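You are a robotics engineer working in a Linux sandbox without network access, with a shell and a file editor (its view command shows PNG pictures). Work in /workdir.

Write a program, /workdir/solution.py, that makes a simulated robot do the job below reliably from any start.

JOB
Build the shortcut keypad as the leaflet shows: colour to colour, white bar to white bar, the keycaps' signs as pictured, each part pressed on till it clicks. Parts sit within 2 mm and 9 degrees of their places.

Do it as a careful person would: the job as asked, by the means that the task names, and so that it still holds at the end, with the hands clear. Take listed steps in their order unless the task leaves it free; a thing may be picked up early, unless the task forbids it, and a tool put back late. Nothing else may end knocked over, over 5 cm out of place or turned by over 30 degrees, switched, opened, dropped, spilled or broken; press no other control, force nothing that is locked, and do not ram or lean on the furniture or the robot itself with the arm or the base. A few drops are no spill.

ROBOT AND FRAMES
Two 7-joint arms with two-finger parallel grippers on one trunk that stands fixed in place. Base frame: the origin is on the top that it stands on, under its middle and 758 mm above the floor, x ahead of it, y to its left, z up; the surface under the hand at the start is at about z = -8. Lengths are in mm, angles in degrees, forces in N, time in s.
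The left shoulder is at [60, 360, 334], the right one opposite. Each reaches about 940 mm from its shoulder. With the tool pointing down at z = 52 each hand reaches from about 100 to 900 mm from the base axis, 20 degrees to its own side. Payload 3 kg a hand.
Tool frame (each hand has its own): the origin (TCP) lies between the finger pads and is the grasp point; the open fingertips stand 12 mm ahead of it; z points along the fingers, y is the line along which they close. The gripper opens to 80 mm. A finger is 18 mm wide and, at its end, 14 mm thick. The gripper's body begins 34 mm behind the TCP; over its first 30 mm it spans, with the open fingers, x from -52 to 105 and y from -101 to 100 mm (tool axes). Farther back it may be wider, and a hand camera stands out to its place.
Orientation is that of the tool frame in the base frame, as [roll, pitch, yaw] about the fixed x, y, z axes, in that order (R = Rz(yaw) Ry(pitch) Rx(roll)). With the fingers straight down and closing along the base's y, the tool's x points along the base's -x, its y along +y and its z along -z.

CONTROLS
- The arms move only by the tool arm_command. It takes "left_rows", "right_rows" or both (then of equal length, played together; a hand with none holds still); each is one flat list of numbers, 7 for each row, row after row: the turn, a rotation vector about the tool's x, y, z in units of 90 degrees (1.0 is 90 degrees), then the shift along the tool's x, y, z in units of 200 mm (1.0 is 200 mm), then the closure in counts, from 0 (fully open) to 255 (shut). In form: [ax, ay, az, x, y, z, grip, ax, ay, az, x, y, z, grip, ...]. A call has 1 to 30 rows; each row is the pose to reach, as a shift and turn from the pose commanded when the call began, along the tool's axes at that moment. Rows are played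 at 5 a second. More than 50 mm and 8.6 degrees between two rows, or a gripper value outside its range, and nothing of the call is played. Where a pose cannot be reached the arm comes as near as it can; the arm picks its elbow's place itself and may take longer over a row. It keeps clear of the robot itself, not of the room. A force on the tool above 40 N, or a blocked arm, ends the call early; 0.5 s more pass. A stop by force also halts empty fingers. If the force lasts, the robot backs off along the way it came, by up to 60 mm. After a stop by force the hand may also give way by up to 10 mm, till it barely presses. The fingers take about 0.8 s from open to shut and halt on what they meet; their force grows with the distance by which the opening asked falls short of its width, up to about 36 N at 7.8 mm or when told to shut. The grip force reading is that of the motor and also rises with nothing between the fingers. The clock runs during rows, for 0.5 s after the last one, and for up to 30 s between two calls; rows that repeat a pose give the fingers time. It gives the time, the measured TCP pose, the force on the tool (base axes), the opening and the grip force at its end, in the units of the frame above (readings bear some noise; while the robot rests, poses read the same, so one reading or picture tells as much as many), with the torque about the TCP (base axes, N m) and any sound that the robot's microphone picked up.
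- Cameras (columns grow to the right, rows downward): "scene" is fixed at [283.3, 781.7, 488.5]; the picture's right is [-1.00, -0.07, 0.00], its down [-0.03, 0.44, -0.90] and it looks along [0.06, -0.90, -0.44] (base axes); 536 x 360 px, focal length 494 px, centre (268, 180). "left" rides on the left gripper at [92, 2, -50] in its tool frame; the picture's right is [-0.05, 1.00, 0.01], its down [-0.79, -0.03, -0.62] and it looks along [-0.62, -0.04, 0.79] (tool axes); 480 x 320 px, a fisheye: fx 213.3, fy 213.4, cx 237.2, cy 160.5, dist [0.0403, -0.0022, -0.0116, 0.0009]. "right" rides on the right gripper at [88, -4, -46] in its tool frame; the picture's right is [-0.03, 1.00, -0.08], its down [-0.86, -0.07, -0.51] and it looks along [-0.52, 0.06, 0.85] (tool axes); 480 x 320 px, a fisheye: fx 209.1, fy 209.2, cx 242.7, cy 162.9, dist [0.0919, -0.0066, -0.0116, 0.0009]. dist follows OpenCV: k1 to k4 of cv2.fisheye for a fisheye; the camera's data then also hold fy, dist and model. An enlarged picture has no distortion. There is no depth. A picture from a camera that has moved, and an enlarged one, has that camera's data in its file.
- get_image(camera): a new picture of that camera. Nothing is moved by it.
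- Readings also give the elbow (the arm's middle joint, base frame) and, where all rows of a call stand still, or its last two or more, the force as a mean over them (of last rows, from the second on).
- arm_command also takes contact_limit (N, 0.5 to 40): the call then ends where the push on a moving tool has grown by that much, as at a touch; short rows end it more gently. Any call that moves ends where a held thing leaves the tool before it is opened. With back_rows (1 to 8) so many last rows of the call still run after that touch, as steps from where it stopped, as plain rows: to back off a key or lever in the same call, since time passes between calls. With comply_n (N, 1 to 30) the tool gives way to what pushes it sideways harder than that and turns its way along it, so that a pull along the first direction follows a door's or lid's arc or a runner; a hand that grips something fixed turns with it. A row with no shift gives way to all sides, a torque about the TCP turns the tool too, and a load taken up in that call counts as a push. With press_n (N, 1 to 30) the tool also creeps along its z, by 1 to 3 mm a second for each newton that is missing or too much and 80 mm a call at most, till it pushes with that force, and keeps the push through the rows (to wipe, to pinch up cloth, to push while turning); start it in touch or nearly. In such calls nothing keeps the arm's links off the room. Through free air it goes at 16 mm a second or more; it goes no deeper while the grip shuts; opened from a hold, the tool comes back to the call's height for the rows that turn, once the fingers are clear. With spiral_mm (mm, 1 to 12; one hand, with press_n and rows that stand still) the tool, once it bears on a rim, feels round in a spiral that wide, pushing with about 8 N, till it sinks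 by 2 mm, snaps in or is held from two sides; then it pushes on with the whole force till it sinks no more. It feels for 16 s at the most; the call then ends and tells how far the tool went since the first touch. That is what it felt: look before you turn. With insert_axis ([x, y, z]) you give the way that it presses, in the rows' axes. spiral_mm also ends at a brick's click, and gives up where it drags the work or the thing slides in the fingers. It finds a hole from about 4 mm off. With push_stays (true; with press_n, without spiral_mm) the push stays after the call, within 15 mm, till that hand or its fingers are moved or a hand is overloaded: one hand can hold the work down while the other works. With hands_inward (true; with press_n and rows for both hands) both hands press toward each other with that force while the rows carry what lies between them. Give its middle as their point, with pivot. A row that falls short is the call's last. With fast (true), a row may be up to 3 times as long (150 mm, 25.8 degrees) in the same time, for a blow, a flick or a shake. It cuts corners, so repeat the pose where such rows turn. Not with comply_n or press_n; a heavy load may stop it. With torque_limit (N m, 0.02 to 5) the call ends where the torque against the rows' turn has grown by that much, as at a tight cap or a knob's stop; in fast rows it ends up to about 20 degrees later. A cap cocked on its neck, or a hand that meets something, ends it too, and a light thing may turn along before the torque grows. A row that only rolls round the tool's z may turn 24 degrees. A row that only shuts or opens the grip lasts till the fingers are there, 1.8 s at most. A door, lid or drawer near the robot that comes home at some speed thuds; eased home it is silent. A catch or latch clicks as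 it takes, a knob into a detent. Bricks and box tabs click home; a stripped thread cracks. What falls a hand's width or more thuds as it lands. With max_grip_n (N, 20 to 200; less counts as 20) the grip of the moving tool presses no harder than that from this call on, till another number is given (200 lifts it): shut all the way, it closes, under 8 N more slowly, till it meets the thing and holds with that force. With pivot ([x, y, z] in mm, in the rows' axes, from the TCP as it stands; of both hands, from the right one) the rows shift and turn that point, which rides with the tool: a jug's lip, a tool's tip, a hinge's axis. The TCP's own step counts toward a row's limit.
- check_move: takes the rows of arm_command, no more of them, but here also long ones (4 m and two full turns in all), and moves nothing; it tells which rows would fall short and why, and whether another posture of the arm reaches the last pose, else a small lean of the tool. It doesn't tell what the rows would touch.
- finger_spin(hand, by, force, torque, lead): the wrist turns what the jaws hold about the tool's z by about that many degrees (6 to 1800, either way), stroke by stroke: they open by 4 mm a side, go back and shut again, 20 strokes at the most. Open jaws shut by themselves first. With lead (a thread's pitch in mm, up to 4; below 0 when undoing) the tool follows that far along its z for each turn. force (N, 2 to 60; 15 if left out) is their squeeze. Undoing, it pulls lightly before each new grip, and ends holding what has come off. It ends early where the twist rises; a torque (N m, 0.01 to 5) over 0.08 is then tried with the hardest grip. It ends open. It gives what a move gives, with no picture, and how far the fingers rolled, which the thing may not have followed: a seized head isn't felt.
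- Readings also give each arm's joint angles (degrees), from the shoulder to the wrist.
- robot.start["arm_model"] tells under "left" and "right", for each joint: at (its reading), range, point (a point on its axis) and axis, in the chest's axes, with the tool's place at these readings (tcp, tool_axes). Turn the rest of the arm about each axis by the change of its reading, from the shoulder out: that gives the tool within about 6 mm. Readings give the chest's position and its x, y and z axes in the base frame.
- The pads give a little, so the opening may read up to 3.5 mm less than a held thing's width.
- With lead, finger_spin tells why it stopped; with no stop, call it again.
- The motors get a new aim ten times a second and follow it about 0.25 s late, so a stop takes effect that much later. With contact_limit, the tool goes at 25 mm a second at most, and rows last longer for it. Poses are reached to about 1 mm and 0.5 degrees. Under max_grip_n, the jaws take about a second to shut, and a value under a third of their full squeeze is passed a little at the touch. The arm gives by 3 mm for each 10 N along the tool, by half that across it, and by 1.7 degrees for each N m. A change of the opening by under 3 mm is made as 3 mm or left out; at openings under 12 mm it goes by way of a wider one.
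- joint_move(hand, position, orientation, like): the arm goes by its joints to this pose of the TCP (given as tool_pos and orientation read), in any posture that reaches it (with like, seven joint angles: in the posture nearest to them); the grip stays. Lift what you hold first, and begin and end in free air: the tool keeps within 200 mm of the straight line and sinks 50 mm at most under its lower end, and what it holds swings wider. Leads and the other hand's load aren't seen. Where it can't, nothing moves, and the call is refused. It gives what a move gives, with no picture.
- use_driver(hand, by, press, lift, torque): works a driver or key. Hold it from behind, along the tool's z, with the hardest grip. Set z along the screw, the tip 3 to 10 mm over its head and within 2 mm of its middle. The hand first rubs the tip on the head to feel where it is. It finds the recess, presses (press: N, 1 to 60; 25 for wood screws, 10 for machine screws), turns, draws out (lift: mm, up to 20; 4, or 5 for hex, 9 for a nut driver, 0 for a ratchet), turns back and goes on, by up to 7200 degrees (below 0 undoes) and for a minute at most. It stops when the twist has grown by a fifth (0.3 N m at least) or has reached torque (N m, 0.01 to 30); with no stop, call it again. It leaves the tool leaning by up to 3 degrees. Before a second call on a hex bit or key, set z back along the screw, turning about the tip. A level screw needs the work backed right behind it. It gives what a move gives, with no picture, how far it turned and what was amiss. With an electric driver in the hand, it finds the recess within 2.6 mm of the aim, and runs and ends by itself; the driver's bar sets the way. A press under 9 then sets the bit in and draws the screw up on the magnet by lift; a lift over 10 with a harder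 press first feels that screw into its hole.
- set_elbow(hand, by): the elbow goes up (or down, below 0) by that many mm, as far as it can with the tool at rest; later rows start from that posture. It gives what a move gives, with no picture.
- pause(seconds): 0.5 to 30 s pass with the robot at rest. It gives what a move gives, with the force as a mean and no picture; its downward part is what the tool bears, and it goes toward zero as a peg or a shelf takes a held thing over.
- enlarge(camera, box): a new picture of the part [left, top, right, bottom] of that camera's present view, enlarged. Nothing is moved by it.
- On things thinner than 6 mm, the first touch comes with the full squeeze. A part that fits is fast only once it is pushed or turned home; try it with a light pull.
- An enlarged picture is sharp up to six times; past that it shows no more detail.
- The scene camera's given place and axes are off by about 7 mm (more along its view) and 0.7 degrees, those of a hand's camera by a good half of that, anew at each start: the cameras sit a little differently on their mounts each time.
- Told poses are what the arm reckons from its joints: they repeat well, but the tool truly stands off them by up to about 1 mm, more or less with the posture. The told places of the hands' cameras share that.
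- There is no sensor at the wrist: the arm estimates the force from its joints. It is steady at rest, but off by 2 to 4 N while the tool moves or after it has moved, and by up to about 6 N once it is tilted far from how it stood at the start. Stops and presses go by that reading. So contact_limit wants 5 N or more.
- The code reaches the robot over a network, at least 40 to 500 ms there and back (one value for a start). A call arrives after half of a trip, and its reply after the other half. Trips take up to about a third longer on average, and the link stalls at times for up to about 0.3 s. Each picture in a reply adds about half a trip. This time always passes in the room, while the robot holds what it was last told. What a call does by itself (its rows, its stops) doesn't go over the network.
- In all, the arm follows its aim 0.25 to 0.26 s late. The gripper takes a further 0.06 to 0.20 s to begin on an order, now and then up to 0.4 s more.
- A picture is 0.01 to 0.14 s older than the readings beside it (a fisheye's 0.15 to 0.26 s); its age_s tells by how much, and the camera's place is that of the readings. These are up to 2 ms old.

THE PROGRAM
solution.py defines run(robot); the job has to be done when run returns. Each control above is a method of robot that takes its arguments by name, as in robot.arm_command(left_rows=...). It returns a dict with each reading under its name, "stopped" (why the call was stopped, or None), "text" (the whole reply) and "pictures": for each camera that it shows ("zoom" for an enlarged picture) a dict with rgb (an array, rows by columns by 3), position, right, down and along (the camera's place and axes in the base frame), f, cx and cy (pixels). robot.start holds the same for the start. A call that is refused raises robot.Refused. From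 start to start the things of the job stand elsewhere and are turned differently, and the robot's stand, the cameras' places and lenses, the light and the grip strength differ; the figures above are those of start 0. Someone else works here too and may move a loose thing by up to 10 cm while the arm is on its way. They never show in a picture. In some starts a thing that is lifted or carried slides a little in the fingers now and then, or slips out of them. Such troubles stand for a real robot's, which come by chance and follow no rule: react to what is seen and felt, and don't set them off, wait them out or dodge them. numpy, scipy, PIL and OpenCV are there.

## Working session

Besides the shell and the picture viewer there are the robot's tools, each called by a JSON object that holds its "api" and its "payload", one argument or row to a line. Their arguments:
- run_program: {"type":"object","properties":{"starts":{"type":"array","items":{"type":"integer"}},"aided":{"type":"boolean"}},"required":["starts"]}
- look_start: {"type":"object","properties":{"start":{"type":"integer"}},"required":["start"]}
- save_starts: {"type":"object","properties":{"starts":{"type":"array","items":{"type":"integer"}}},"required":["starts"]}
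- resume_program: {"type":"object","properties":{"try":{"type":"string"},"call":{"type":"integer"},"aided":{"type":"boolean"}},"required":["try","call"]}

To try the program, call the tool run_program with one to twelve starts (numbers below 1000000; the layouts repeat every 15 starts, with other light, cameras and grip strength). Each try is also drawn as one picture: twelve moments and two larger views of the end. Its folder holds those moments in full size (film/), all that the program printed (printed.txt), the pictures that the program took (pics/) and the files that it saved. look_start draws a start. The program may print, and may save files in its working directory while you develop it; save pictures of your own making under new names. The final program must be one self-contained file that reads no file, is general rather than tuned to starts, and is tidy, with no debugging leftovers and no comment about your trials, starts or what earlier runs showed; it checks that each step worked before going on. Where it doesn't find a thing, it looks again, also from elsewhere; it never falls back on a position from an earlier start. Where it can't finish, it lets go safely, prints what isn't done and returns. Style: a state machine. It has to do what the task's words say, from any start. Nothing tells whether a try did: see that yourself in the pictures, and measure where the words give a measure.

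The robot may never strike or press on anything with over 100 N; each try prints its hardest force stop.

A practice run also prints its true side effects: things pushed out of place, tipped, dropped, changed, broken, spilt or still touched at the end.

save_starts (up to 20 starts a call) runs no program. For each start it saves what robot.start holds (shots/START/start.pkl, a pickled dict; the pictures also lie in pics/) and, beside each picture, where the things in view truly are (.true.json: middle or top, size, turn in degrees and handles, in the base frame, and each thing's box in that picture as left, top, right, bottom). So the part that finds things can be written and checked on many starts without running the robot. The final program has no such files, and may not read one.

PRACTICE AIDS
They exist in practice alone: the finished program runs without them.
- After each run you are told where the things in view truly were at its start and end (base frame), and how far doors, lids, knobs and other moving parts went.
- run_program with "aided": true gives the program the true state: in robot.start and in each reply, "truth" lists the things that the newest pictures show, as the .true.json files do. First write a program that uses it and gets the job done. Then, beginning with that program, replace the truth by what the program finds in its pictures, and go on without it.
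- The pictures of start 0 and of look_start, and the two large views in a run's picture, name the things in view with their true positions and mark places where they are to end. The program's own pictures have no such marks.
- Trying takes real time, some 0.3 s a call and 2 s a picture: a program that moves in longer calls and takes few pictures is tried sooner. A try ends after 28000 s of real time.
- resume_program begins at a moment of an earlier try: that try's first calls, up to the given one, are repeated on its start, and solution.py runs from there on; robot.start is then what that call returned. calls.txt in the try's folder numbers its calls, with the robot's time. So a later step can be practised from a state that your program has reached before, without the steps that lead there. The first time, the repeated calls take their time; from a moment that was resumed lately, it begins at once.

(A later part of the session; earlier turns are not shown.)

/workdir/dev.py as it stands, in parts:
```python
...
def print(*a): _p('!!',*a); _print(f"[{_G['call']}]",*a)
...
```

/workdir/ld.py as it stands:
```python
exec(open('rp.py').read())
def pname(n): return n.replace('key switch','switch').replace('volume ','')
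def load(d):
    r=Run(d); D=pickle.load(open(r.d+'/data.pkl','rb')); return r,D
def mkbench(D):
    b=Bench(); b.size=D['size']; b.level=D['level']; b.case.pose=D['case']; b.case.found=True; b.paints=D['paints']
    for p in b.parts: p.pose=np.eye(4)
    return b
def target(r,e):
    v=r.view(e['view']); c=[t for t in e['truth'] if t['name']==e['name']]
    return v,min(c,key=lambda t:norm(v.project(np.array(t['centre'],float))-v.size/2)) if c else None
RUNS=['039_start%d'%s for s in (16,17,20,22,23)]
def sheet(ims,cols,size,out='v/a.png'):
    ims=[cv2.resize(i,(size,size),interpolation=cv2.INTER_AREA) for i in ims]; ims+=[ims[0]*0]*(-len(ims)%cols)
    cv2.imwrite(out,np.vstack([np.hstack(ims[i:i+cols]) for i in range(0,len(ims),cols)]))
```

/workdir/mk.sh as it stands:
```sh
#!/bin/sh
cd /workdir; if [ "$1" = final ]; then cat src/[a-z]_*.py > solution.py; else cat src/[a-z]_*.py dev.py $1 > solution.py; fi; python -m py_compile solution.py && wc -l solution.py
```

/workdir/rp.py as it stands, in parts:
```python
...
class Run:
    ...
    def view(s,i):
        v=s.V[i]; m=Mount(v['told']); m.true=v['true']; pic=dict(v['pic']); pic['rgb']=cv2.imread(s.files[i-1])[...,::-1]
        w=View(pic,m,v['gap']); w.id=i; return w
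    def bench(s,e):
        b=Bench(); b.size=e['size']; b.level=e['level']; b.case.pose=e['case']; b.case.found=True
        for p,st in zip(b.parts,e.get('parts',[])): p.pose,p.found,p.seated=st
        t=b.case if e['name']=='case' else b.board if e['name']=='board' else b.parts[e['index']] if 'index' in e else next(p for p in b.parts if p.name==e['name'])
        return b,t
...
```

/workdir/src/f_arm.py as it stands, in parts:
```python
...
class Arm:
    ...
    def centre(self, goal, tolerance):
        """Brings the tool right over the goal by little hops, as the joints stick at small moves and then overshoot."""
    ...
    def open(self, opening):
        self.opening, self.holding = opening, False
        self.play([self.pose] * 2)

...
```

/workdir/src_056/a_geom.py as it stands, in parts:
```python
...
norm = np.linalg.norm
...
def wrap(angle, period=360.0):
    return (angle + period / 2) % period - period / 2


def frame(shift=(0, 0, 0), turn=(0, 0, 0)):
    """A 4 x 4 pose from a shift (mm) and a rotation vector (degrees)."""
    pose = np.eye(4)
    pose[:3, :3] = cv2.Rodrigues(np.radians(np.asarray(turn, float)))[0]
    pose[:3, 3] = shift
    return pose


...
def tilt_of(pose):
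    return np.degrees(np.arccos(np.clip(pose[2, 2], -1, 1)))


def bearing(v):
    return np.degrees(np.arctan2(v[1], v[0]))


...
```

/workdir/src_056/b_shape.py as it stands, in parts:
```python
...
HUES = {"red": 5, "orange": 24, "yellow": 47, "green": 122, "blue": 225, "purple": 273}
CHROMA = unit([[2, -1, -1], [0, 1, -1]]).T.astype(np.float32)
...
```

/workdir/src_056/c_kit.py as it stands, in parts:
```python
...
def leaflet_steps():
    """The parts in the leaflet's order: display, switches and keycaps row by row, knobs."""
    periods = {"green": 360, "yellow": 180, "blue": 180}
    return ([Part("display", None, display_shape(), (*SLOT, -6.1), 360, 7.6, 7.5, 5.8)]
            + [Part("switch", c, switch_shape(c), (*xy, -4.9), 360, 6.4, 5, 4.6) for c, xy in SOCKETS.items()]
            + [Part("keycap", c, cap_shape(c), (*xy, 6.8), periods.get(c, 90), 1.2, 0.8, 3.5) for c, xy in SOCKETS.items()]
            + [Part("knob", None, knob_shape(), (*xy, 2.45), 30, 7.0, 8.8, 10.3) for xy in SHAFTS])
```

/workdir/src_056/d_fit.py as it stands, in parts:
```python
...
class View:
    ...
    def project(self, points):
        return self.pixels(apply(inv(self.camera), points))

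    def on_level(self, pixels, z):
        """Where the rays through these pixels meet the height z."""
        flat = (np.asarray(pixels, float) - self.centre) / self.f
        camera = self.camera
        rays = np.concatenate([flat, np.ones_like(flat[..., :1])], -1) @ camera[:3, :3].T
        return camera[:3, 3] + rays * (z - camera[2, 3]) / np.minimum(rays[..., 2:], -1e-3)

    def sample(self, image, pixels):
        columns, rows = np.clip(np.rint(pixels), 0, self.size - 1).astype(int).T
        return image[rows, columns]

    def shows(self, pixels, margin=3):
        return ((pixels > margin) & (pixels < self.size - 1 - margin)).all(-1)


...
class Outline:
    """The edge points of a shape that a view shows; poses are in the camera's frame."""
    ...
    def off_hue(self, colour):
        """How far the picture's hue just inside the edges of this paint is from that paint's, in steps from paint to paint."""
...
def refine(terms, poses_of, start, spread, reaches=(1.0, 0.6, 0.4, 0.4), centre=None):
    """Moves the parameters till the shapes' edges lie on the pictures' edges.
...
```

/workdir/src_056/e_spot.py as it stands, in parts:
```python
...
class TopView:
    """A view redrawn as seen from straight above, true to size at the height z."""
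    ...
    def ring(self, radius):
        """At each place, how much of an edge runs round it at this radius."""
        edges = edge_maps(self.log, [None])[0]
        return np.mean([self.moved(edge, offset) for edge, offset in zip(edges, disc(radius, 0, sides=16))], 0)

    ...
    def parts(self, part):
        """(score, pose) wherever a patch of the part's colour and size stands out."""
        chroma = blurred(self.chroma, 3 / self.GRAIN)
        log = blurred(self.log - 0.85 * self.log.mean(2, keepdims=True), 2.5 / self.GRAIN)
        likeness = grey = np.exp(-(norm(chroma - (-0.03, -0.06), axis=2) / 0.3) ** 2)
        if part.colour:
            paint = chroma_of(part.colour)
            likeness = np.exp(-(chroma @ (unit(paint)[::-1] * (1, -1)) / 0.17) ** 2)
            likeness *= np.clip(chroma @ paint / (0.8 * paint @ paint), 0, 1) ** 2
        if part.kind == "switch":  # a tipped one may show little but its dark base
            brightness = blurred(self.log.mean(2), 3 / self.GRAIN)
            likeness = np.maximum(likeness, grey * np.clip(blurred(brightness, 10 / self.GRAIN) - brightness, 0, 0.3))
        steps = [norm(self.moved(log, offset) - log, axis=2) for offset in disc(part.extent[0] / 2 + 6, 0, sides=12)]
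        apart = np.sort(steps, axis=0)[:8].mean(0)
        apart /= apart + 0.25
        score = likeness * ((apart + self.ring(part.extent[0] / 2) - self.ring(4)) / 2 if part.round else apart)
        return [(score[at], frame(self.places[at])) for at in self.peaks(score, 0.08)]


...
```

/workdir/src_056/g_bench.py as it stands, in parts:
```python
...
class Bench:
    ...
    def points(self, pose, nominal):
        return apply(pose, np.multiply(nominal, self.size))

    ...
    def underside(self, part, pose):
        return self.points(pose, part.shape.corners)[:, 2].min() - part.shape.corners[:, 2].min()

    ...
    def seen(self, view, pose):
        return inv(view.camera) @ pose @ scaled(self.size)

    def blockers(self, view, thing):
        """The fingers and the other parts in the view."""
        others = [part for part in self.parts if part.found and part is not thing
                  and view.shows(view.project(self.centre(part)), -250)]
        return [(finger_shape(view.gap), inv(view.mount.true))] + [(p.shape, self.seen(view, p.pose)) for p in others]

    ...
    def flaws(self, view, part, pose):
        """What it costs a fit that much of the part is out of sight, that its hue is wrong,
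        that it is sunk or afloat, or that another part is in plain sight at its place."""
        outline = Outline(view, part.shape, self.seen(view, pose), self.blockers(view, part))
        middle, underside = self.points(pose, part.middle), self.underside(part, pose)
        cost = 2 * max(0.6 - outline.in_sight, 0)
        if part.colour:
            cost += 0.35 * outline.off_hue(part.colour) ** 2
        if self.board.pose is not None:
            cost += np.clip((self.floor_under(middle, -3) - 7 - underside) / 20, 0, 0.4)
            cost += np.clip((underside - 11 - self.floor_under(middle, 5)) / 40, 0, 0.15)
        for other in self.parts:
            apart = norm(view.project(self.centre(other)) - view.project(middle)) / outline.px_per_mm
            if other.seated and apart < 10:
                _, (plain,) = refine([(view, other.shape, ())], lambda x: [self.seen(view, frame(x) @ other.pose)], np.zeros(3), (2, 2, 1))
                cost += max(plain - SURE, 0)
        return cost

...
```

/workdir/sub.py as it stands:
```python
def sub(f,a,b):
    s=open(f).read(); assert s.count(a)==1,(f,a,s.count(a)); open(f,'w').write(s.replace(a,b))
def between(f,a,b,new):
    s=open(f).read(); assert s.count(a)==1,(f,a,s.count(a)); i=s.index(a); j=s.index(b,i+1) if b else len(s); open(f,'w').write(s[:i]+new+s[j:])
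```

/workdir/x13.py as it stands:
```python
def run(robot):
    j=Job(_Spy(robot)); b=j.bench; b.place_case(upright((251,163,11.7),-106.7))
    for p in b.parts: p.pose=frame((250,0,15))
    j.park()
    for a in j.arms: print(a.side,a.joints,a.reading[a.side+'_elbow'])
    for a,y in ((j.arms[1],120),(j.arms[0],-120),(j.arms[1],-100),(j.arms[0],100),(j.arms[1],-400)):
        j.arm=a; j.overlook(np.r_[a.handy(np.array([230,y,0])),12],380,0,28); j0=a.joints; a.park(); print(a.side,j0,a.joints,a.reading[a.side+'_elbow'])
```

View /workdir/v/a.png

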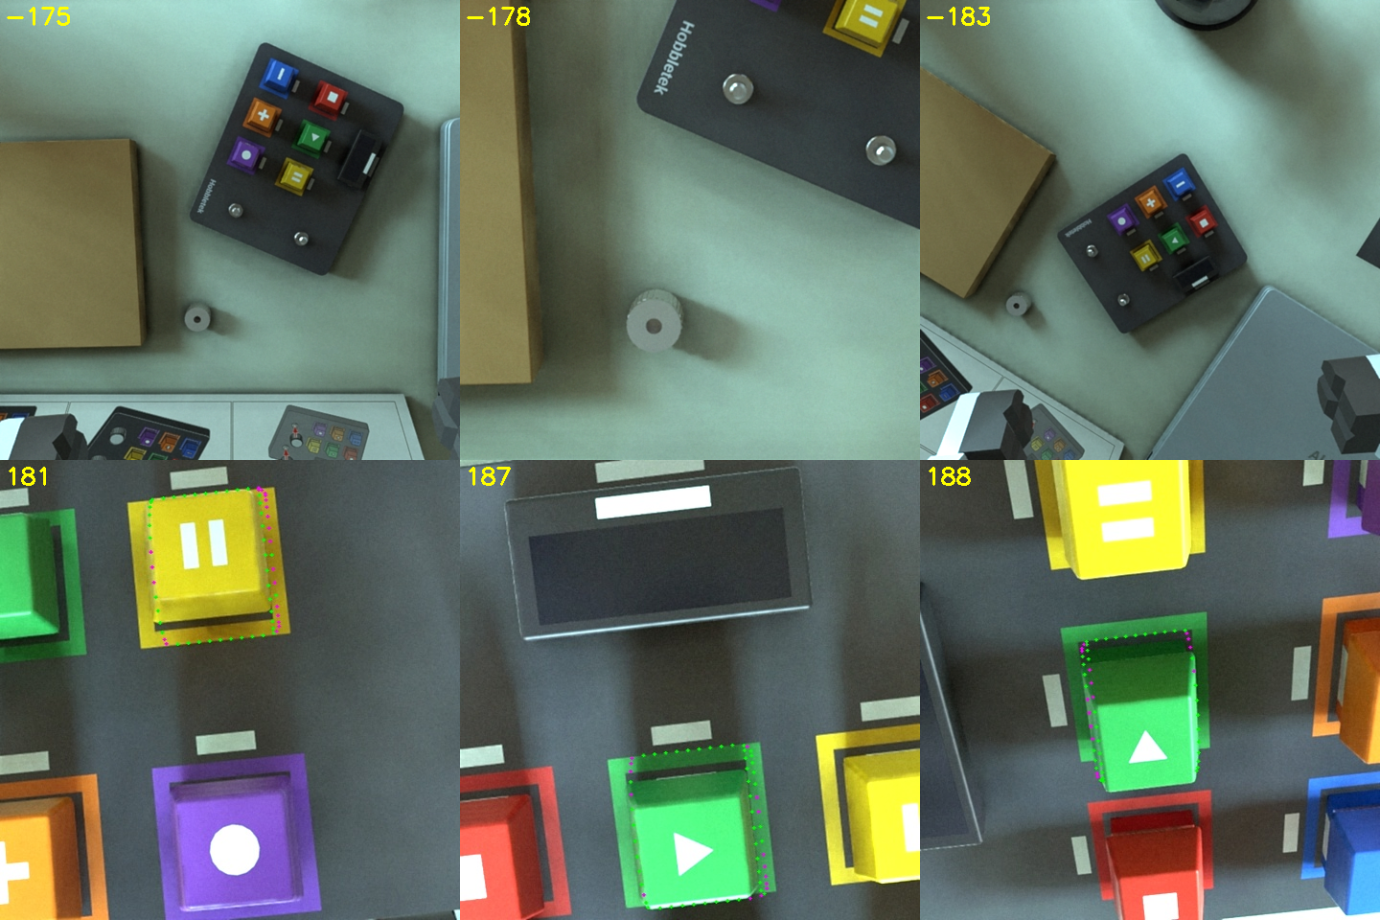

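```bash
cd /workdir && sed -n '/^class Outline/,$p' src/d_fit.py; cat rp.py; cat t36.py
```

```text
class Outline:
    """The edge points of a shape that a view shows; poses are in the camera's frame."""

    def __init__(self, view, shape, pose, blockers=()):
        table, eye = shape.table, inv(pose)[:3, 3]
        sight = unit(eye - table[:, :3])
        first, second = (table[:, 9:12] * sight).sum(1) > 0.03, (table[:, 12:15] * sight).sum(1) > 0.03
        keep = (first != second) | (first & (table[:, 17] > 0))
        keep[keep] = ~hidden(table[keep, :3], eye, shape.solids)
        facing = keep.sum()
        for other, other_pose in blockers:
            back = inv(other_pose)
            keep[keep] = ~hidden(apply(back @ pose, table[keep, :3]), back[:3, 3], other.solids)
        keep[keep] = view.shows(view.pixels(apply(pose, table[keep, :3])))
        table, sight, outer = table[keep], sight[keep], (first != second)[keep]
        across = unit(np.cross(table[:, 3:6], sight))
        across *= np.sign((across * table[:, 6:9]).sum(1))[:, None]
        bulge = np.where(outer[:, None], -across, unit(table[:, 9:12] + table[:, 12:15]))
        self.view = view
        self.in_sight = keep.sum() / max(facing, 1)
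        self.points = table[:, :3] + bulge * table[:, 16:17]
        self.tint = table[:, 15].astype(int)
        self.tints = shape.tints
        self.pixels = self.at(pose)
        along = unit(view.pixels(apply(pose, self.points + 0.1 * table[:, 3:6])) - self.pixels)
        normals = along[:, ::-1] * (1, -1)
        inward = view.pixels(apply(pose, self.points + 0.1 * across)) - self.pixels
        self.normals = normals * np.sign((normals * inward).sum(1))[:, None]
        depth = apply(pose, self.points)[:, 2].mean() if len(table) else pose[2, 3]
        self.px_per_mm = view.f / max(depth, 20.0)

    def at(self, pose):
        return self.view.pixels(apply(pose, self.points))

    def snap(self, reach):
        """Looks across each edge, up to reach pixels, for the picture's own edge."""
        if not len(self.points):
            self.targets, self.found = self.pixels, np.zeros(0, bool)
            return
        steps = np.arange(-np.ceil(reach) - 4, np.ceil(reach) + 4.1, 0.5)
        along = self.normals[:, ::-1] * (1, -1)
        profile = 0
        for side in np.linspace(-1, 1, 7) * np.clip(0.4 * self.px_per_mm, 1, 4):
            grid = ((self.pixels + side * along)[:, None] + steps[:, None] * self.normals[:, None]).astype(np.float32)
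            profile = profile + cv2.remap(self.view.log, grid, None, cv2.INTER_LINEAR, borderMode=cv2.BORDER_REPLICATE)
        slope = gaussian_filter1d(profile, 2.0, axis=1, order=1) * (2 / 7)
        wanted = np.array([contrasts(*t).T if t else np.zeros((3, 2)) for t in self.tints])[self.tint]
        steep = norm(slope, axis=2)
        tinted = (self.tint > 0) & (self.view.sample(self.view.rgb, self.pixels + steps[0] * self.normals).min(1) < GLARE)
        strength = np.sqrt(steep * np.where(tinted[:, None], (slope @ wanted).max(2).clip(0), steep))
        middle, inner = strength[:, 1:-1], steps[1:-1]
        peaks = (middle >= strength[:, :-2]) & (middle >= strength[:, 2:]) & (abs(inner) <= reach)
        merit = peaks * middle ** 0.7 * np.exp(-0.7 * (inner / reach) ** 2)
        k, rows = merit.argmax(1) + 1, np.arange(len(merit))
        before, top, after = strength[rows, k - 1], strength[rows, k], strength[rows, k + 1]
        offset = steps[k] + 0.25 * np.clip((before - after) / np.minimum(before - 2 * top + after, -1e-9), -1, 1)
        self.targets = self.pixels + offset[:, None] * self.normals
        self.found = peaks[rows, k - 1] & (top > 0.025)

    def errors(self, pose):
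        return ((self.at(pose) - self.targets) * self.normals).sum(1)[self.found]

    def agreement(self, pose):
        """The share of the edge points that lie on an edge of the picture; small marks weigh more."""
        close = abs(self.errors(pose)) < max(0.8, 0.2 * self.px_per_mm)
        weights = np.maximum(np.bincount(self.tint), 10.0)[self.tint] ** -0.7
        return weights[self.found][close].sum() / max(weights.sum(), 2)

    def off_hue(self, colour):
        """How far the picture's hue just inside the edges of this paint is from that paint's, in steps from paint to paint."""
        painted = np.array([tint is not None and tint[0] == colour for tint in self.tints])[self.tint]
        rgb = self.view.sample(self.view.rgb, (self.pixels + 1.2 * self.px_per_mm * self.normals)[painted])
        chroma = (rgb @ CHROMA / (rgb.mean(1, keepdims=True) + 10)).sum(0) / max(len(rgb), 1)
        step = np.interp((bearing(chroma) - HUES["red"]) % 360 + HUES["red"], [*HUES.values(), HUES["red"] + 360], range(7))
        return np.interp(norm(chroma), (0, 0.25), (0.8, min(abs(wrap(step - list(HUES).index(colour), 6)), 1.5)))


def refine(terms, poses_of, start, spread, reaches=(1.0, 0.6, 0.4, 0.4), centre=None):
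    """Moves the parameters till the shapes' edges lie on the pictures' edges.

    terms: (view, shape, blockers); poses_of(parameters) gives each term's pose in its camera's frame;
    spread: how far each parameter is expected to lie from centre (zero if left out).
    Gives the parameters and each term's agreement.
    """
    x, spread = np.array(start, float), np.asarray(spread, float)
    centre = np.zeros(len(x)) if centre is None else centre
    for reach in reaches:
        outlines = [Outline(view, shape, pose, blockers) for (view, shape, blockers), pose in zip(terms, poses_of(x))]
        noise, tolerance = [], []
        for outline in outlines:
            pixels = max(reach * outline.px_per_mm, 1.5 + reach)
            outline.snap(pixels)
            noise += [max(0.7, 0.12 * outline.px_per_mm)] * outline.found.sum()
            tolerance += [pixels / 4] * outline.found.sum()

        def errors(at):
            return np.concatenate([outline.errors(pose) for outline, pose in zip(outlines, poses_of(at))])

        now = errors(x)
        slopes = np.array([(errors(x + 1e-3 * step) - now) / 1e-3 for step in np.eye(len(x))]).T
        change = np.zeros(len(x))
        for _ in range(6):
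            weight = 1 / (1 + ((now + slopes @ change) / tolerance) ** 2) ** 2 / np.square(noise)
            change = -np.linalg.solve(slopes.T * weight @ slopes + np.diag(spread ** -2),
                                      slopes.T @ (weight * now) + (x - centre) / spread ** 2)
        x += change
    return x, [outline.agreement(pose) for outline, pose in zip(outlines, poses_of(x))]


def edge_maps(image, tints):
    """For each tint and each of 16 directions, how much of an edge each pixel has (0 to 1)."""
    image = cv2.GaussianBlur(image, (0, 0), 0.7)
    gx, gy = cv2.Sobel(image, cv2.CV_32F, 1, 0, scale=0.125), cv2.Sobel(image, cv2.CV_32F, 0, 1, scale=0.125)
    maps = np.zeros((len(tints), 16) + image.shape[:2], np.float32)
    for i, tint in enumerate(tints):
        wanted = contrasts(*tint)[0].astype(np.float32) if tint else None
        dx, dy = (gx @ wanted, gy @ wanted) if tint else (gx, gy)
        slopes = [dx * float(np.cos(k * np.pi / 8)) + dy * float(np.sin(k * np.pi / 8)) for k in range(8)]
        slopes = slopes + [-s for s in slopes] if tint else [norm(s, axis=2) for s in slopes] * 2
        for k in range(16):
            excess = np.maximum(slopes[k] - abs(slopes[(k + 4) % 16]), 0)
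            maps[i, k] = excess / (excess + 0.08)
    return maps


def search(view, shape, guesses, reach, grain, blockers=()):
    """Slides each guessed pose (camera frame) over the picture, up to reach mm in steps of grain mm.

    Gives (score, index of the guess, shift in pixels), best first.
    """
    outlines = [Outline(view, shape, guess, blockers) for guess in guesses]
    seen = [outline for outline in outlines if len(outline.points) >= 8]
    if not seen:
        return []
    shrink = max(1.0, grain * seen[0].px_per_mm)
    half = int(np.ceil(reach * seen[0].px_per_mm / shrink))
    every = np.vstack([outline.pixels for outline in seen])
    corner = every.min(0) - (half + 2) * shrink
    extent = np.ceil((every.max(0) - corner) / shrink).astype(int) + half + 3
    warp = np.array([[shrink, 0, corner[0]], [0, shrink, corner[1]]])
    image = cv2.warpAffine(cv2.GaussianBlur(view.log, (0, 0), 0.4 * shrink), warp, (int(extent[0]), int(extent[1])),
                           flags=cv2.INTER_LINEAR | cv2.WARP_INVERSE_MAP, borderMode=cv2.BORDER_REPLICATE)
    windows = sliding_window_view(edge_maps(image, shape.tints), (2 * half + 1,) * 2, axis=(2, 3))
    results = []
    for index, outline in enumerate(outlines):
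        if len(outline.points) < 8:
            continue
        some = np.unique(np.linspace(0, len(outline.points) - 1, 160).astype(int))
        cell = np.rint((outline.pixels[some] - corner) / shrink).astype(int) - half
        way = np.rint(bearing(outline.normals[some].T) / 22.5).astype(int) % 16
        votes = windows[outline.tint[some], way, cell[:, 1], cell[:, 0]].mean(0)
        row, column = np.unravel_index(votes.argmax(), votes.shape)
        results.append((float(votes[row, column]), index, (np.array([column, row]) - half) * shrink))
    return sorted(results, key=lambda result: -result[0])

import glob,pickle,time,sys
for _f in sorted(glob.glob('src/[a-h]_*.py')): exec(open(_f).read())
from mont import mont
np.set_printoptions(precision=2,suppress=True,linewidth=200)
def show(p): return f'{p[:3,3]}{turn_of(p).round(1)}'
class Run:
    def __init__(s,d):
        s.d=glob.glob('runs/'+d+'*')[0]; D=pickle.load(open(s.d+'/fits.pkl','rb')); s.log=D['log']; s.V=D['views']; s.files=sorted(glob.glob(s.d+'/pics/*_zoom.png'),key=lambda f:int(f.split('/')[-1].split('_')[0]))
        s.files=s.files[-len(s.V):]
    def view(s,i):
        v=s.V[i]; m=Mount(v['told']); m.true=v['true']; pic=dict(v['pic']); pic['rgb']=cv2.imread(s.files[i-1])[...,::-1]
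        w=View(pic,m,v['gap']); w.id=i; return w
    def bench(s,e):
        b=Bench(); b.size=e['size']; b.level=e['level']; b.case.pose=e['case']; b.case.found=True
        for p,st in zip(b.parts,e.get('parts',[])): p.pose,p.found,p.seated=st
        t=b.case if e['name']=='case' else b.board if e['name']=='board' else b.parts[e['index']] if 'index' in e else next(p for p in b.parts if p.name==e['name'])
        return b,t
def overlay(view,shape,pose,blockers=(),text=None):
    im=cv2.convertScaleAbs(view.rgb[...,::-1].copy(),alpha=min(2.5,100/view.rgb.mean()))
    o=Outline(view,shape,pose,blockers); o.snap(max(2,.4*o.px_per_mm))
    e=abs(((o.pixels-o.targets)*o.normals).sum(1))
    for u,f,k in zip(o.pixels,o.found,e): cv2.circle(im,(int(u[0]*16),int(u[1]*16)),20 if o.px_per_mm>4 else 10,(0,255,0) if f and k<max(.7,.17*o.px_per_mm) else (255,0,255),-1,cv2.LINE_AA,4)
    if text: cv2.putText(im,text,(3,14),0,.5,(0,255,255),1)
    return im
exec(open('ld.py').read())
from multiprocessing import Pool
cv2.setNumThreads(1)
r=Run(sys.argv[1]); lo,hi=int(sys.argv[2]),int(sys.argv[3])
def work(e):
    b,t=r.bench(e); v=r.view(e['view']); B=[x for x in r.log if x['name']=='board']
    if B: b.board.pose=B[0]['pose']
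    t0=time.time(); p,q=b.find_loose(v,t,e['guess'],t.extent[0]/2+2 if e['state']=='survey' else 18)
    return f"v{e['view']} {e['name']} was q{e['q']:.2f} t{tilt_of(e['pose']):.0f} u{b.underside(t,e['pose'])-b.level:.1f} | q{q:.2f} f{b.flaws(v,t,p):.2f} t{tilt_of(p):.0f} u{b.underside(t,p)-b.level:.1f} {b.points(p,t.middle)} {time.time()-t0:.1f}s"
print('\n'.join(Pool(2).map(work,[e for e in r.log if lo<=e['view']<=hi and e['index']>=0 and e['state'] in('survey','approach')])))
```

```bash
cd /workdir && cat > t66.py <<'EOF'
exec(open('ld.py').read())
out={}
for d in sorted(glob.glob('runs/05[0236]_*')+glob.glob('runs/04[489]_*')):
    try: r=Run(d[5:])
    except Exception: continue
    for e in r.log:
        if e['state'] in('approach','survey') and e['q']>.66 and e['index']>=0 and (e['name'] in('knob','display') or e['name']in('green keycap','purple keycap','yellow keycap') and e['state']=='approach'):
            b,t=r.bench(e); v=r.view(e['view']); o=Outline(v,t.shape,b.seen(v,e['pose']),b.blockers(v,t))
            rgb=v.sample(v.rgb,o.pixels+1.2*o.px_per_mm*o.normals)[o.tint==(1 if t.colour else 0)]
            c=(rgb@CHROMA/(rgb.mean(1,keepdims=True)+10)).mean(0)
            out.setdefault((e['name'],tilt_of(e['pose'])>8),[]).append((round(float(norm(c)),2),d[5:],e['view']))
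for k,v in out.items():
    v.sort(); print(k,len(v),np.percentile([x[0] for x in v],[0,5,50,95,100]),v[-4:] if k[0] in('knob','display') else '')
EOF
python t66.py; cat > t67.py <<'EOF'
exec(open('ld.py').read())
r=Run(sys.argv[1]); ims=[]
for i in map(int,sys.argv[2:]):
    e=[e for e in r.log if e['view']>i][0]; b,t=r.bench(e); v=r.view(i); top=TopView(v,b.level+12)
    im=cv2.convertScaleAbs(v.rgb[...,::-1].copy(),alpha=min(3,120/v.rgb.mean()))
    for s,p in sorted(top.parts(t),key=lambda x:-x[0])[:14]:
        u=v.project(p[:3,3]).astype(int); cv2.circle(im,tuple(u),3,(0,0,255),-1); cv2.putText(im,f'{s:.2f}',tuple(u+5),0,.6,(0,255,255),2)
    ims.append(im)
sheet(ims,3,480)
EOF
python t67.py 056_start19 175 183 190
```

```text
('display', np.False_) 220 [0.01 0.03 0.08 0.18 0.23] [(0.19, '052_start161', 24), (0.2, '048_start123', 29), (0.22, '048_start128', 25), (0.23, '053_start167', 23)]
('knob', np.False_) 473 [0.   0.02 0.06 0.12 0.22] [(0.18, '050_start150', 149), (0.18, '056_start24', 129), (0.18, '056_start24', 129), (0.22, '052_start154', 147)]
('display', np.True_) 72 [0.   0.03 0.07 0.18 0.46] [(0.19, '044_start20', 41), (0.22, '044_start19', 35), (0.24, '048_start121', 25), (0.46, '044_start26', 48)]
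('yellow keycap', np.False_) 153 [0.45 0.62 0.82 0.97 0.98] 
('green keycap', np.False_) 166 [0.28 0.38 0.51 0.62 0.69] 
('green keycap', np.True_) 34 [0.31 0.34 0.54 0.72 0.75] 
('purple keycap', np.False_) 154 [0.24 0.3  0.46 0.57 0.61] 
('purple keycap', np.True_) 45 [0.23 0.29 0.41 0.58 0.59] 
('yellow keycap', np.True_) 20 [0.54 0.63 0.84 0.98 1.01] 
('knob', np.True_) 11 [0.02 0.03 0.13 0.59 0.63] [(0.19, '056_start20', 236), (0.19, '056_start20', 237), (0.55, '056_start19', 187), (0.63, '056_start19', 189)]
```

View /workdir/v/a.png

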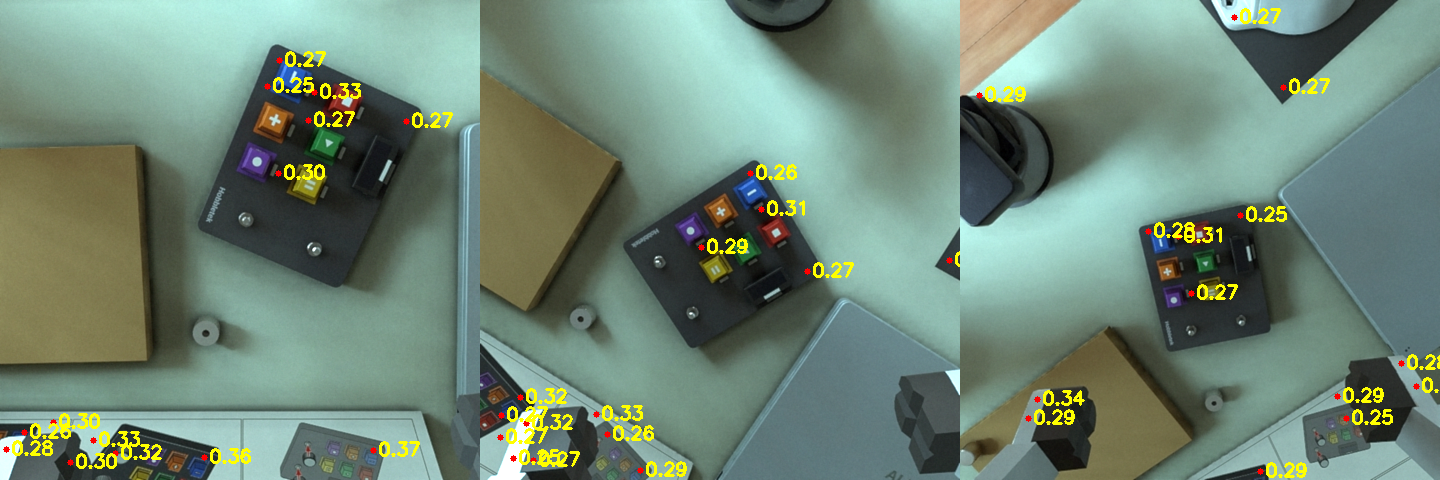

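```bash
cd /workdir && cat > t68.py <<'EOF'
exec(open('ld.py').read())
cases=[]
for d in sorted(glob.glob('runs/05[0236]_*')+glob.glob('runs/04*_*')+glob.glob('runs/039_*')):
    try: r=Run(d[5:])
    except Exception: continue
    used={e['view'] for e in r.log if e['name']!='board'}; L=r.log; first=True
    for k,e in enumerate(L):
        if e['state']=='survey' and e['view']-1 not in used and e['name']!='board' and not any(x['view']==e['view'] for x in L[:k]):
            if first:
                first=False
                if d[5:8] in('053','052'):
                    for idx in (0,13,14):
                        a=next((x for x in L[k:] if x['state']=='approach' and x['index']==idx and x['q']>.7),None)
                        if a: cases.append((d[5:],e['view']-1,k,idx,a,'first'))
                continue
            if e['name'] not in('knob','display'): continue
            a=next((x for x in L[k:] if x['state']=='approach' and x['index']==e['index'] and x['q']>.72),None)
            if d[5:]=='056_start19' and e['name']=='knob' and e['index']==13: a=dict(e,pose=frame((362,-11,15.7),(180,0,0)))
            if a: cases.append((d[5:],e['view']-1,k,e['index'],a,'stray'))
out=[]
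for n,i,k,idx,a,kind in cases:
    r=Run(n); b,_=r.bench(r.log[k]); t=b.parts[idx]; v=r.view(i); top=TopView(v,b.level+12); m=b.points(a['pose'],t.middle)
    if v.shows(v.project(m)): out.append(dict(run=n,view=i,idx=idx,kind=kind,top=top.__dict__,true=v.on_level(v.project(m),b.level+12),tilt=round(tilt_of(a['pose'])),under=round(b.underside(t,a['pose'])-b.level),
        taken=[v.on_level(v.project(b.centre(p)),b.level+12) for p in b.parts if p.found and not p.seated and p is not t]))
pickle.dump(out,open('strays.pkl','wb')); print(len(out))
EOF
python t68.py; cat > t69.py <<'EOF'
exec(open('ld.py').read())
P=leaflet_steps(); first=[]
for c in pickle.load(open('strays.pkl','rb')):
    top=TopView.__new__(TopView); top.__dict__=c['top']; t=P[c['idx']]
    sp=sorted([(s-(norm((p[:3,3]-c['true'])[:2]+(40,40))/400)**2,p[:3,3]) for s,p in top.parts(t) if all(norm(p[:3,3]-o)>10 for o in c['taken'])],key=lambda x:-x[0])
    k=next((k for k,(s,p) in enumerate(sp) if abs(p-c['true']).max()<t.extent[0]/2+1),None)
    if c['kind']=='first': first.append(k)
    else: print(c['run'],c['view'],t.name,'tilt',c['tilt'],'under',c['under'],'rank',k,'' if k is None else f"{sp[k][0]:.2f} off {norm(sp[k][1]-c['true']):.0f}",f'8th {sp[min(7,len(sp)-1)][0]:.2f}')
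print(first)
EOF
python t69.py
```

```text
98
040_start16 231 knob tilt 0 under 4 rank 0 0.43 off 1 8th 0.10
040_start16 321 knob tilt 0 under 4 rank 0 0.39 off 3 8th 0.04
040_start16 328 knob tilt 90 under 4 rank 0 0.34 off 3 8th 0.09
040_start17 399 knob tilt 0 under 8 rank 0 0.47 off 2 8th 0.18
040_start20 26 display tilt 37 under 4 rank 0 0.63 off 2 8th 0.34
040_start20 555 knob tilt 90 under 4 rank 0 0.44 off 1 8th 0.14
040_start22 26 display tilt 92 under -20 rank 2 0.33 off 4 8th 0.27
040_start22 539 knob tilt 0 under 4 rank 1 0.47 off 3 8th 0.10
040_start22 555 knob tilt 90 under 4 rank 1 0.37 off 2 8th 0.10
040_start22 560 knob tilt 90 under 4 rank 1 0.35 off 3 8th 0.08
040_start23 26 display tilt 94 under -8 rank 2 0.38 off 14 8th 0.29
043_start19 27 display tilt 39 under -20 rank 2 0.38 off 2 8th 0.22
043_start19 250 knob tilt 180 under 4 rank 1 0.40 off 3 8th 0.08
043_start25 183 knob tilt 0 under -20 rank 0 0.39 off 1 8th 0.21
043_start28 176 knob tilt 90 under 4 rank 0 0.46 off 1 8th 0.17
044_start19 28 display tilt 89 under 4 rank 0 0.45 off 3 8th 0.19
044_start20 26 display tilt 180 under 6 rank 1 0.48 off 11 8th 0.22
044_start22 26 display tilt 178 under -20 rank 0 0.44 off 14 8th 0.28
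044_start22 40 display tilt 179 under 4 rank 2 0.52 off 13 8th 0.23
044_start22 49 display tilt 179 under 4 rank 0 0.51 off 13 8th 0.19
044_start23 27 display tilt 37 under 4 rank 1 0.56 off 9 8th 0.24
044_start29 27 display tilt 90 under 14 rank None  8th 0.14
044_start29 34 display tilt 90 under 14 rank None  8th 0.19
044_start29 41 display tilt 90 under 14 rank None  8th 0.19
047_start105 139 knob tilt 0 under 4 rank 0 0.50 off 2 8th 0.04
048_start121 167 knob tilt 0 under 4 rank 0 0.37 off 2 8th 0.03
048_start121 175 knob tilt 0 under 4 rank 0 0.42 off 1 8th 0.07
056_start156 234 knob tilt 86 under -20 rank 0 0.22 off 4 8th 0.12
056_start19 28 display tilt 37 under -20 rank 0 0.40 off 3 8th 0.25
056_start19 175 knob tilt 180 under -19 rank None  8th 0.15
056_start19 183 knob tilt 180 under -19 rank 4 0.18 off 8 8th 0.15
056_start19 190 knob tilt 180 under -19 rank 3 0.17 off 8 8th 0.15
056_start19 195 knob tilt 180 under -19 rank 6 0.17 off 9 8th 0.16
056_start19 207 knob tilt 180 under -20 rank 0 0.20 off 1 8th 0.10
056_start19 214 knob tilt 0 under -20 rank 0 0.48 off 2 8th 0.14
056_start20 228 knob tilt 180 under -21 rank 2 0.21 off 3 8th 0.11
056_start24 43 display tilt 39 under -3 rank 5 0.34 off 10 8th 0.32
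056_start24 238 knob tilt 111 under -9 rank 1 0.48 off 1 8th 0.14
[0, 0, 1, 0, 0, 1, 1, 1, 0, 0, 0, 0, 0, 0, 0, 1, 0, 0, 0, 1, 1, 0, 1, 0, 1, 0, 0, 0, 1, 0, 0, 1, 0, 0, 0, 0, 0, 1, 0, 0, 1, 1, 0, 0, 0, 0, 0, 1, 1, 0, 1, 1, 0, 0, 3, 0, 1, 0, 1, 0]
```

```bash
cd /workdir && cat > e.py <<'EOF'
from sub import *
sub('src/e_spot.py','''        score = likeness * ((apart + self.ring(part.extent[0] / 2) - self.ring(4)) / 2 if part.round else apart)
''','''        if part.round:  # a fallen one may have the desk's colour, but has no other edges near it
            hub, rim, beyond = (self.ring(radius) for radius in (4, part.extent[0] / 2, part.extent[0]))
            apart = np.maximum((apart + rim - hub) / 2, rim - 1.5 * beyond)
        score = likeness * apart
''')
between('src/d_fit.py','    def off_hue(self, colour):','def refine(','''    def off_hue(self, colour):
        """How far the picture's hue just inside the edges of this paint is from that paint's, in steps from paint to paint;
        for a bare part, from grey."""
        painted = np.array([(tint[0] if tint else None) == colour for tint in self.tints])[self.tint]
        rgb = self.view.sample(self.view.rgb, (self.pixels + 1.2 * self.px_per_mm * self.normals)[painted])
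        chroma = (rgb @ CHROMA / (rgb.mean(1, keepdims=True) + 10)).sum(0) / max(len(rgb), 1)
        if colour is None:
            return np.interp(norm(chroma), (0.2, 0.4), (0, 1))
        step = np.interp((bearing(chroma) - HUES["red"]) % 360 + HUES["red"], [*HUES.values(), HUES["red"] + 360], range(7))
        return np.interp(norm(chroma), (0, 0.25), (0.8, min(abs(wrap(step - list(HUES).index(colour), 6)), 1.5)))


''')
sub('src/d_fit.py',', reaches=(1.0, 0.6, 0.4, 0.4), centre=None):',', reaches=(1.0, 0.6, 0.4, 0.4)):')
sub('src/d_fit.py','expected to lie from centre (zero if left out).','expected to lie from zero.')
sub('src/d_fit.py','''    centre = np.zeros(len(x)) if centre is None else centre
''','')
sub('src/d_fit.py','(x - centre) / spread ** 2)','x / spread ** 2)')
sub('src/g_bench.py','''        cost = 2 * max(0.6 - outline.in_sight, 0)
        if part.colour:
            cost += 0.35 * outline.off_hue(part.colour) ** 2
''','''        cost = 2 * max(0.6 - outline.in_sight, 0) + 0.35 * outline.off_hue(part.colour) ** 2
''')
EOF
python e.py; grep -n "centre=" src/*.py; python t69.py | grep -v display; python t36.py 056_start19 176 189
```

```text
040_start16 231 knob tilt 0 under 4 rank 0 0.43 off 1 8th 0.10
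040_start16 321 knob tilt 0 under 4 rank 0 0.39 off 3 8th 0.04
040_start16 328 knob tilt 90 under 4 rank 0 0.34 off 3 8th 0.13
040_start17 399 knob tilt 0 under 8 rank 0 0.47 off 2 8th 0.18
040_start20 555 knob tilt 90 under 4 rank 0 0.44 off 1 8th 0.14
040_start22 539 knob tilt 0 under 4 rank 1 0.47 off 3 8th 0.11
040_start22 555 knob tilt 90 under 4 rank 1 0.37 off 2 8th 0.11
040_start22 560 knob tilt 90 under 4 rank 1 0.35 off 3 8th 0.09
043_start19 250 knob tilt 180 under 4 rank 0 0.40 off 2 8th 0.10
043_start25 183 knob tilt 0 under -20 rank 0 0.46 off 3 8th 0.21
043_start28 176 knob tilt 90 under 4 rank 0 0.46 off 1 8th 0.17
047_start105 139 knob tilt 0 under 4 rank 0 0.50 off 2 8th 0.04
048_start121 167 knob tilt 0 under 4 rank 0 0.37 off 2 8th 0.05
048_start121 175 knob tilt 0 under 4 rank 0 0.42 off 1 8th 0.08
056_start156 234 knob tilt 86 under -20 rank 1 0.22 off 4 8th 0.14
056_start19 175 knob tilt 180 under -19 rank 1 0.29 off 3 8th 0.20
056_start19 183 knob tilt 180 under -19 rank None  8th 0.15
056_start19 190 knob tilt 180 under -19 rank 5 0.17 off 8 8th 0.16
056_start19 195 knob tilt 180 under -19 rank 10 0.18 off 3 8th 0.19
056_start19 207 knob tilt 180 under -20 rank 1 0.25 off 2 8th 0.11
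056_start19 214 knob tilt 0 under -20 rank 0 0.48 off 2 8th 0.14
056_start20 228 knob tilt 180 under -21 rank 2 0.21 off 3 8th 0.13
056_start24 238 knob tilt 111 under -9 rank 1 0.48 off 1 8th 0.20
[0, 0, 1, 0, 0, 1, 1, 1, 0, 0, 0, 0, 0, 0, 0, 1, 0, 0, 0, 1, 1, 0, 1, 0, 1, 0, 0, 0, 1, 0, 0, 1, 0, 0, 0, 0, 0, 1, 0, 0, 1, 1, 0, 0, 0, 0, 0, 1, 1, 0, 1, 1, 0, 0, 3, 0, 1, 0, 1, 0]
v176 knob was q0.53 t88 u-0.3 | q0.49 f0.05 t88 u-0.3 [247.46  59.01  29.76] 3.4s
v177 knob was q0.36 t0 u-0.3 | q0.36 f0.00 t0 u-0.3 [192.9   86.66  27.09] 3.2s
v178 knob was q0.23 t0 u-20.1 | q0.23 f0.00 t0 u-20.1 [366.87   7.25   7.28] 1.9s
v179 knob was q0.33 t60 u-20.1 | q0.33 f0.00 t60 u-20.1 [464.3  -25.33  12.18] 1.5s
v180 knob was q0.21 t88 u-0.3 | q0.21 f0.00 t88 u-0.3 [317.54  78.06  29.77] 2.1s
v177 knob was q0.50 t88 u-0.3 | q0.50 f0.00 t88 u-0.3 [221.66  73.38  29.76] 3.2s
v176 knob was q0.26 t66 u-0.3 | q0.26 f0.00 t66 u-0.3 [274.3    5.91  31.71] 2.3s
v176 knob was q0.51 t88 u-0.3 | q0.16 f0.35 t88 u-0.3 [235.08  40.88  29.77] 3.3s
v181 knob was q0.52 t88 u3.6 | q0.17 f0.49 t88 u3.6 [254.94  73.37  33.68] 4.3s
v182 knob was q0.49 t88 u3.6 | q0.14 f0.45 t88 u3.6 [257.3   75.21  33.61] 3.9s
v184 knob was q0.41 t0 u10.0 | q0.17 f0.40 t88 u-20.1 [191.56  89.08   9.97] 3.3s
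v184 knob was q0.46 t180 u-0.3 | q0.35 f0.14 t180 u-0.3 [238.22  45.25  27.09] 3.2s
v185 knob was q0.39 t88 u-0.3 | q0.39 f0.00 t88 u-0.3 [226.2  141.34  29.74] 2.1s
v186 knob was q0.51 t180 u-0.3 | q0.31 f0.00 t88 u-0.3 [167.3   66.03  29.78] 3.1s
v184 knob was q0.51 t88 u-0.3 | q0.51 f0.00 t88 u-0.3 [239.06 107.37  29.76] 3.3s
v184 knob was q0.20 t88 u-0.3 | q0.20 f0.27 t88 u-0.3 [249.2  126.7   29.76] 3.2s
v186 knob was q0.39 t0 u-0.3 | q0.04 f0.35 t0 u-0.3 [183.82  69.53  27.08] 3.1s
v185 knob was q0.25 t88 u10.0 | q0.25 f0.00 t88 u10.0 [309.61  80.69  40.07] 2.1s
v187 knob was q0.69 t88 u7.2 | q0.62 f0.00 t90 u3.6 [238.32 108.01  33.37] 3.8s
v188 knob was q0.61 t88 u-0.3 | q0.26 f0.39 t88 u-0.3 [230.39  91.28  29.73] 4.9s
v189 knob was q0.67 t88 u-6.1 | q0.57 f0.00 t88 u3.6 [237.26 107.97  33.63] 3.7s
```

```bash
cd /workdir && ./mk.sh x13.py
```

```text
2122 solution.py
```

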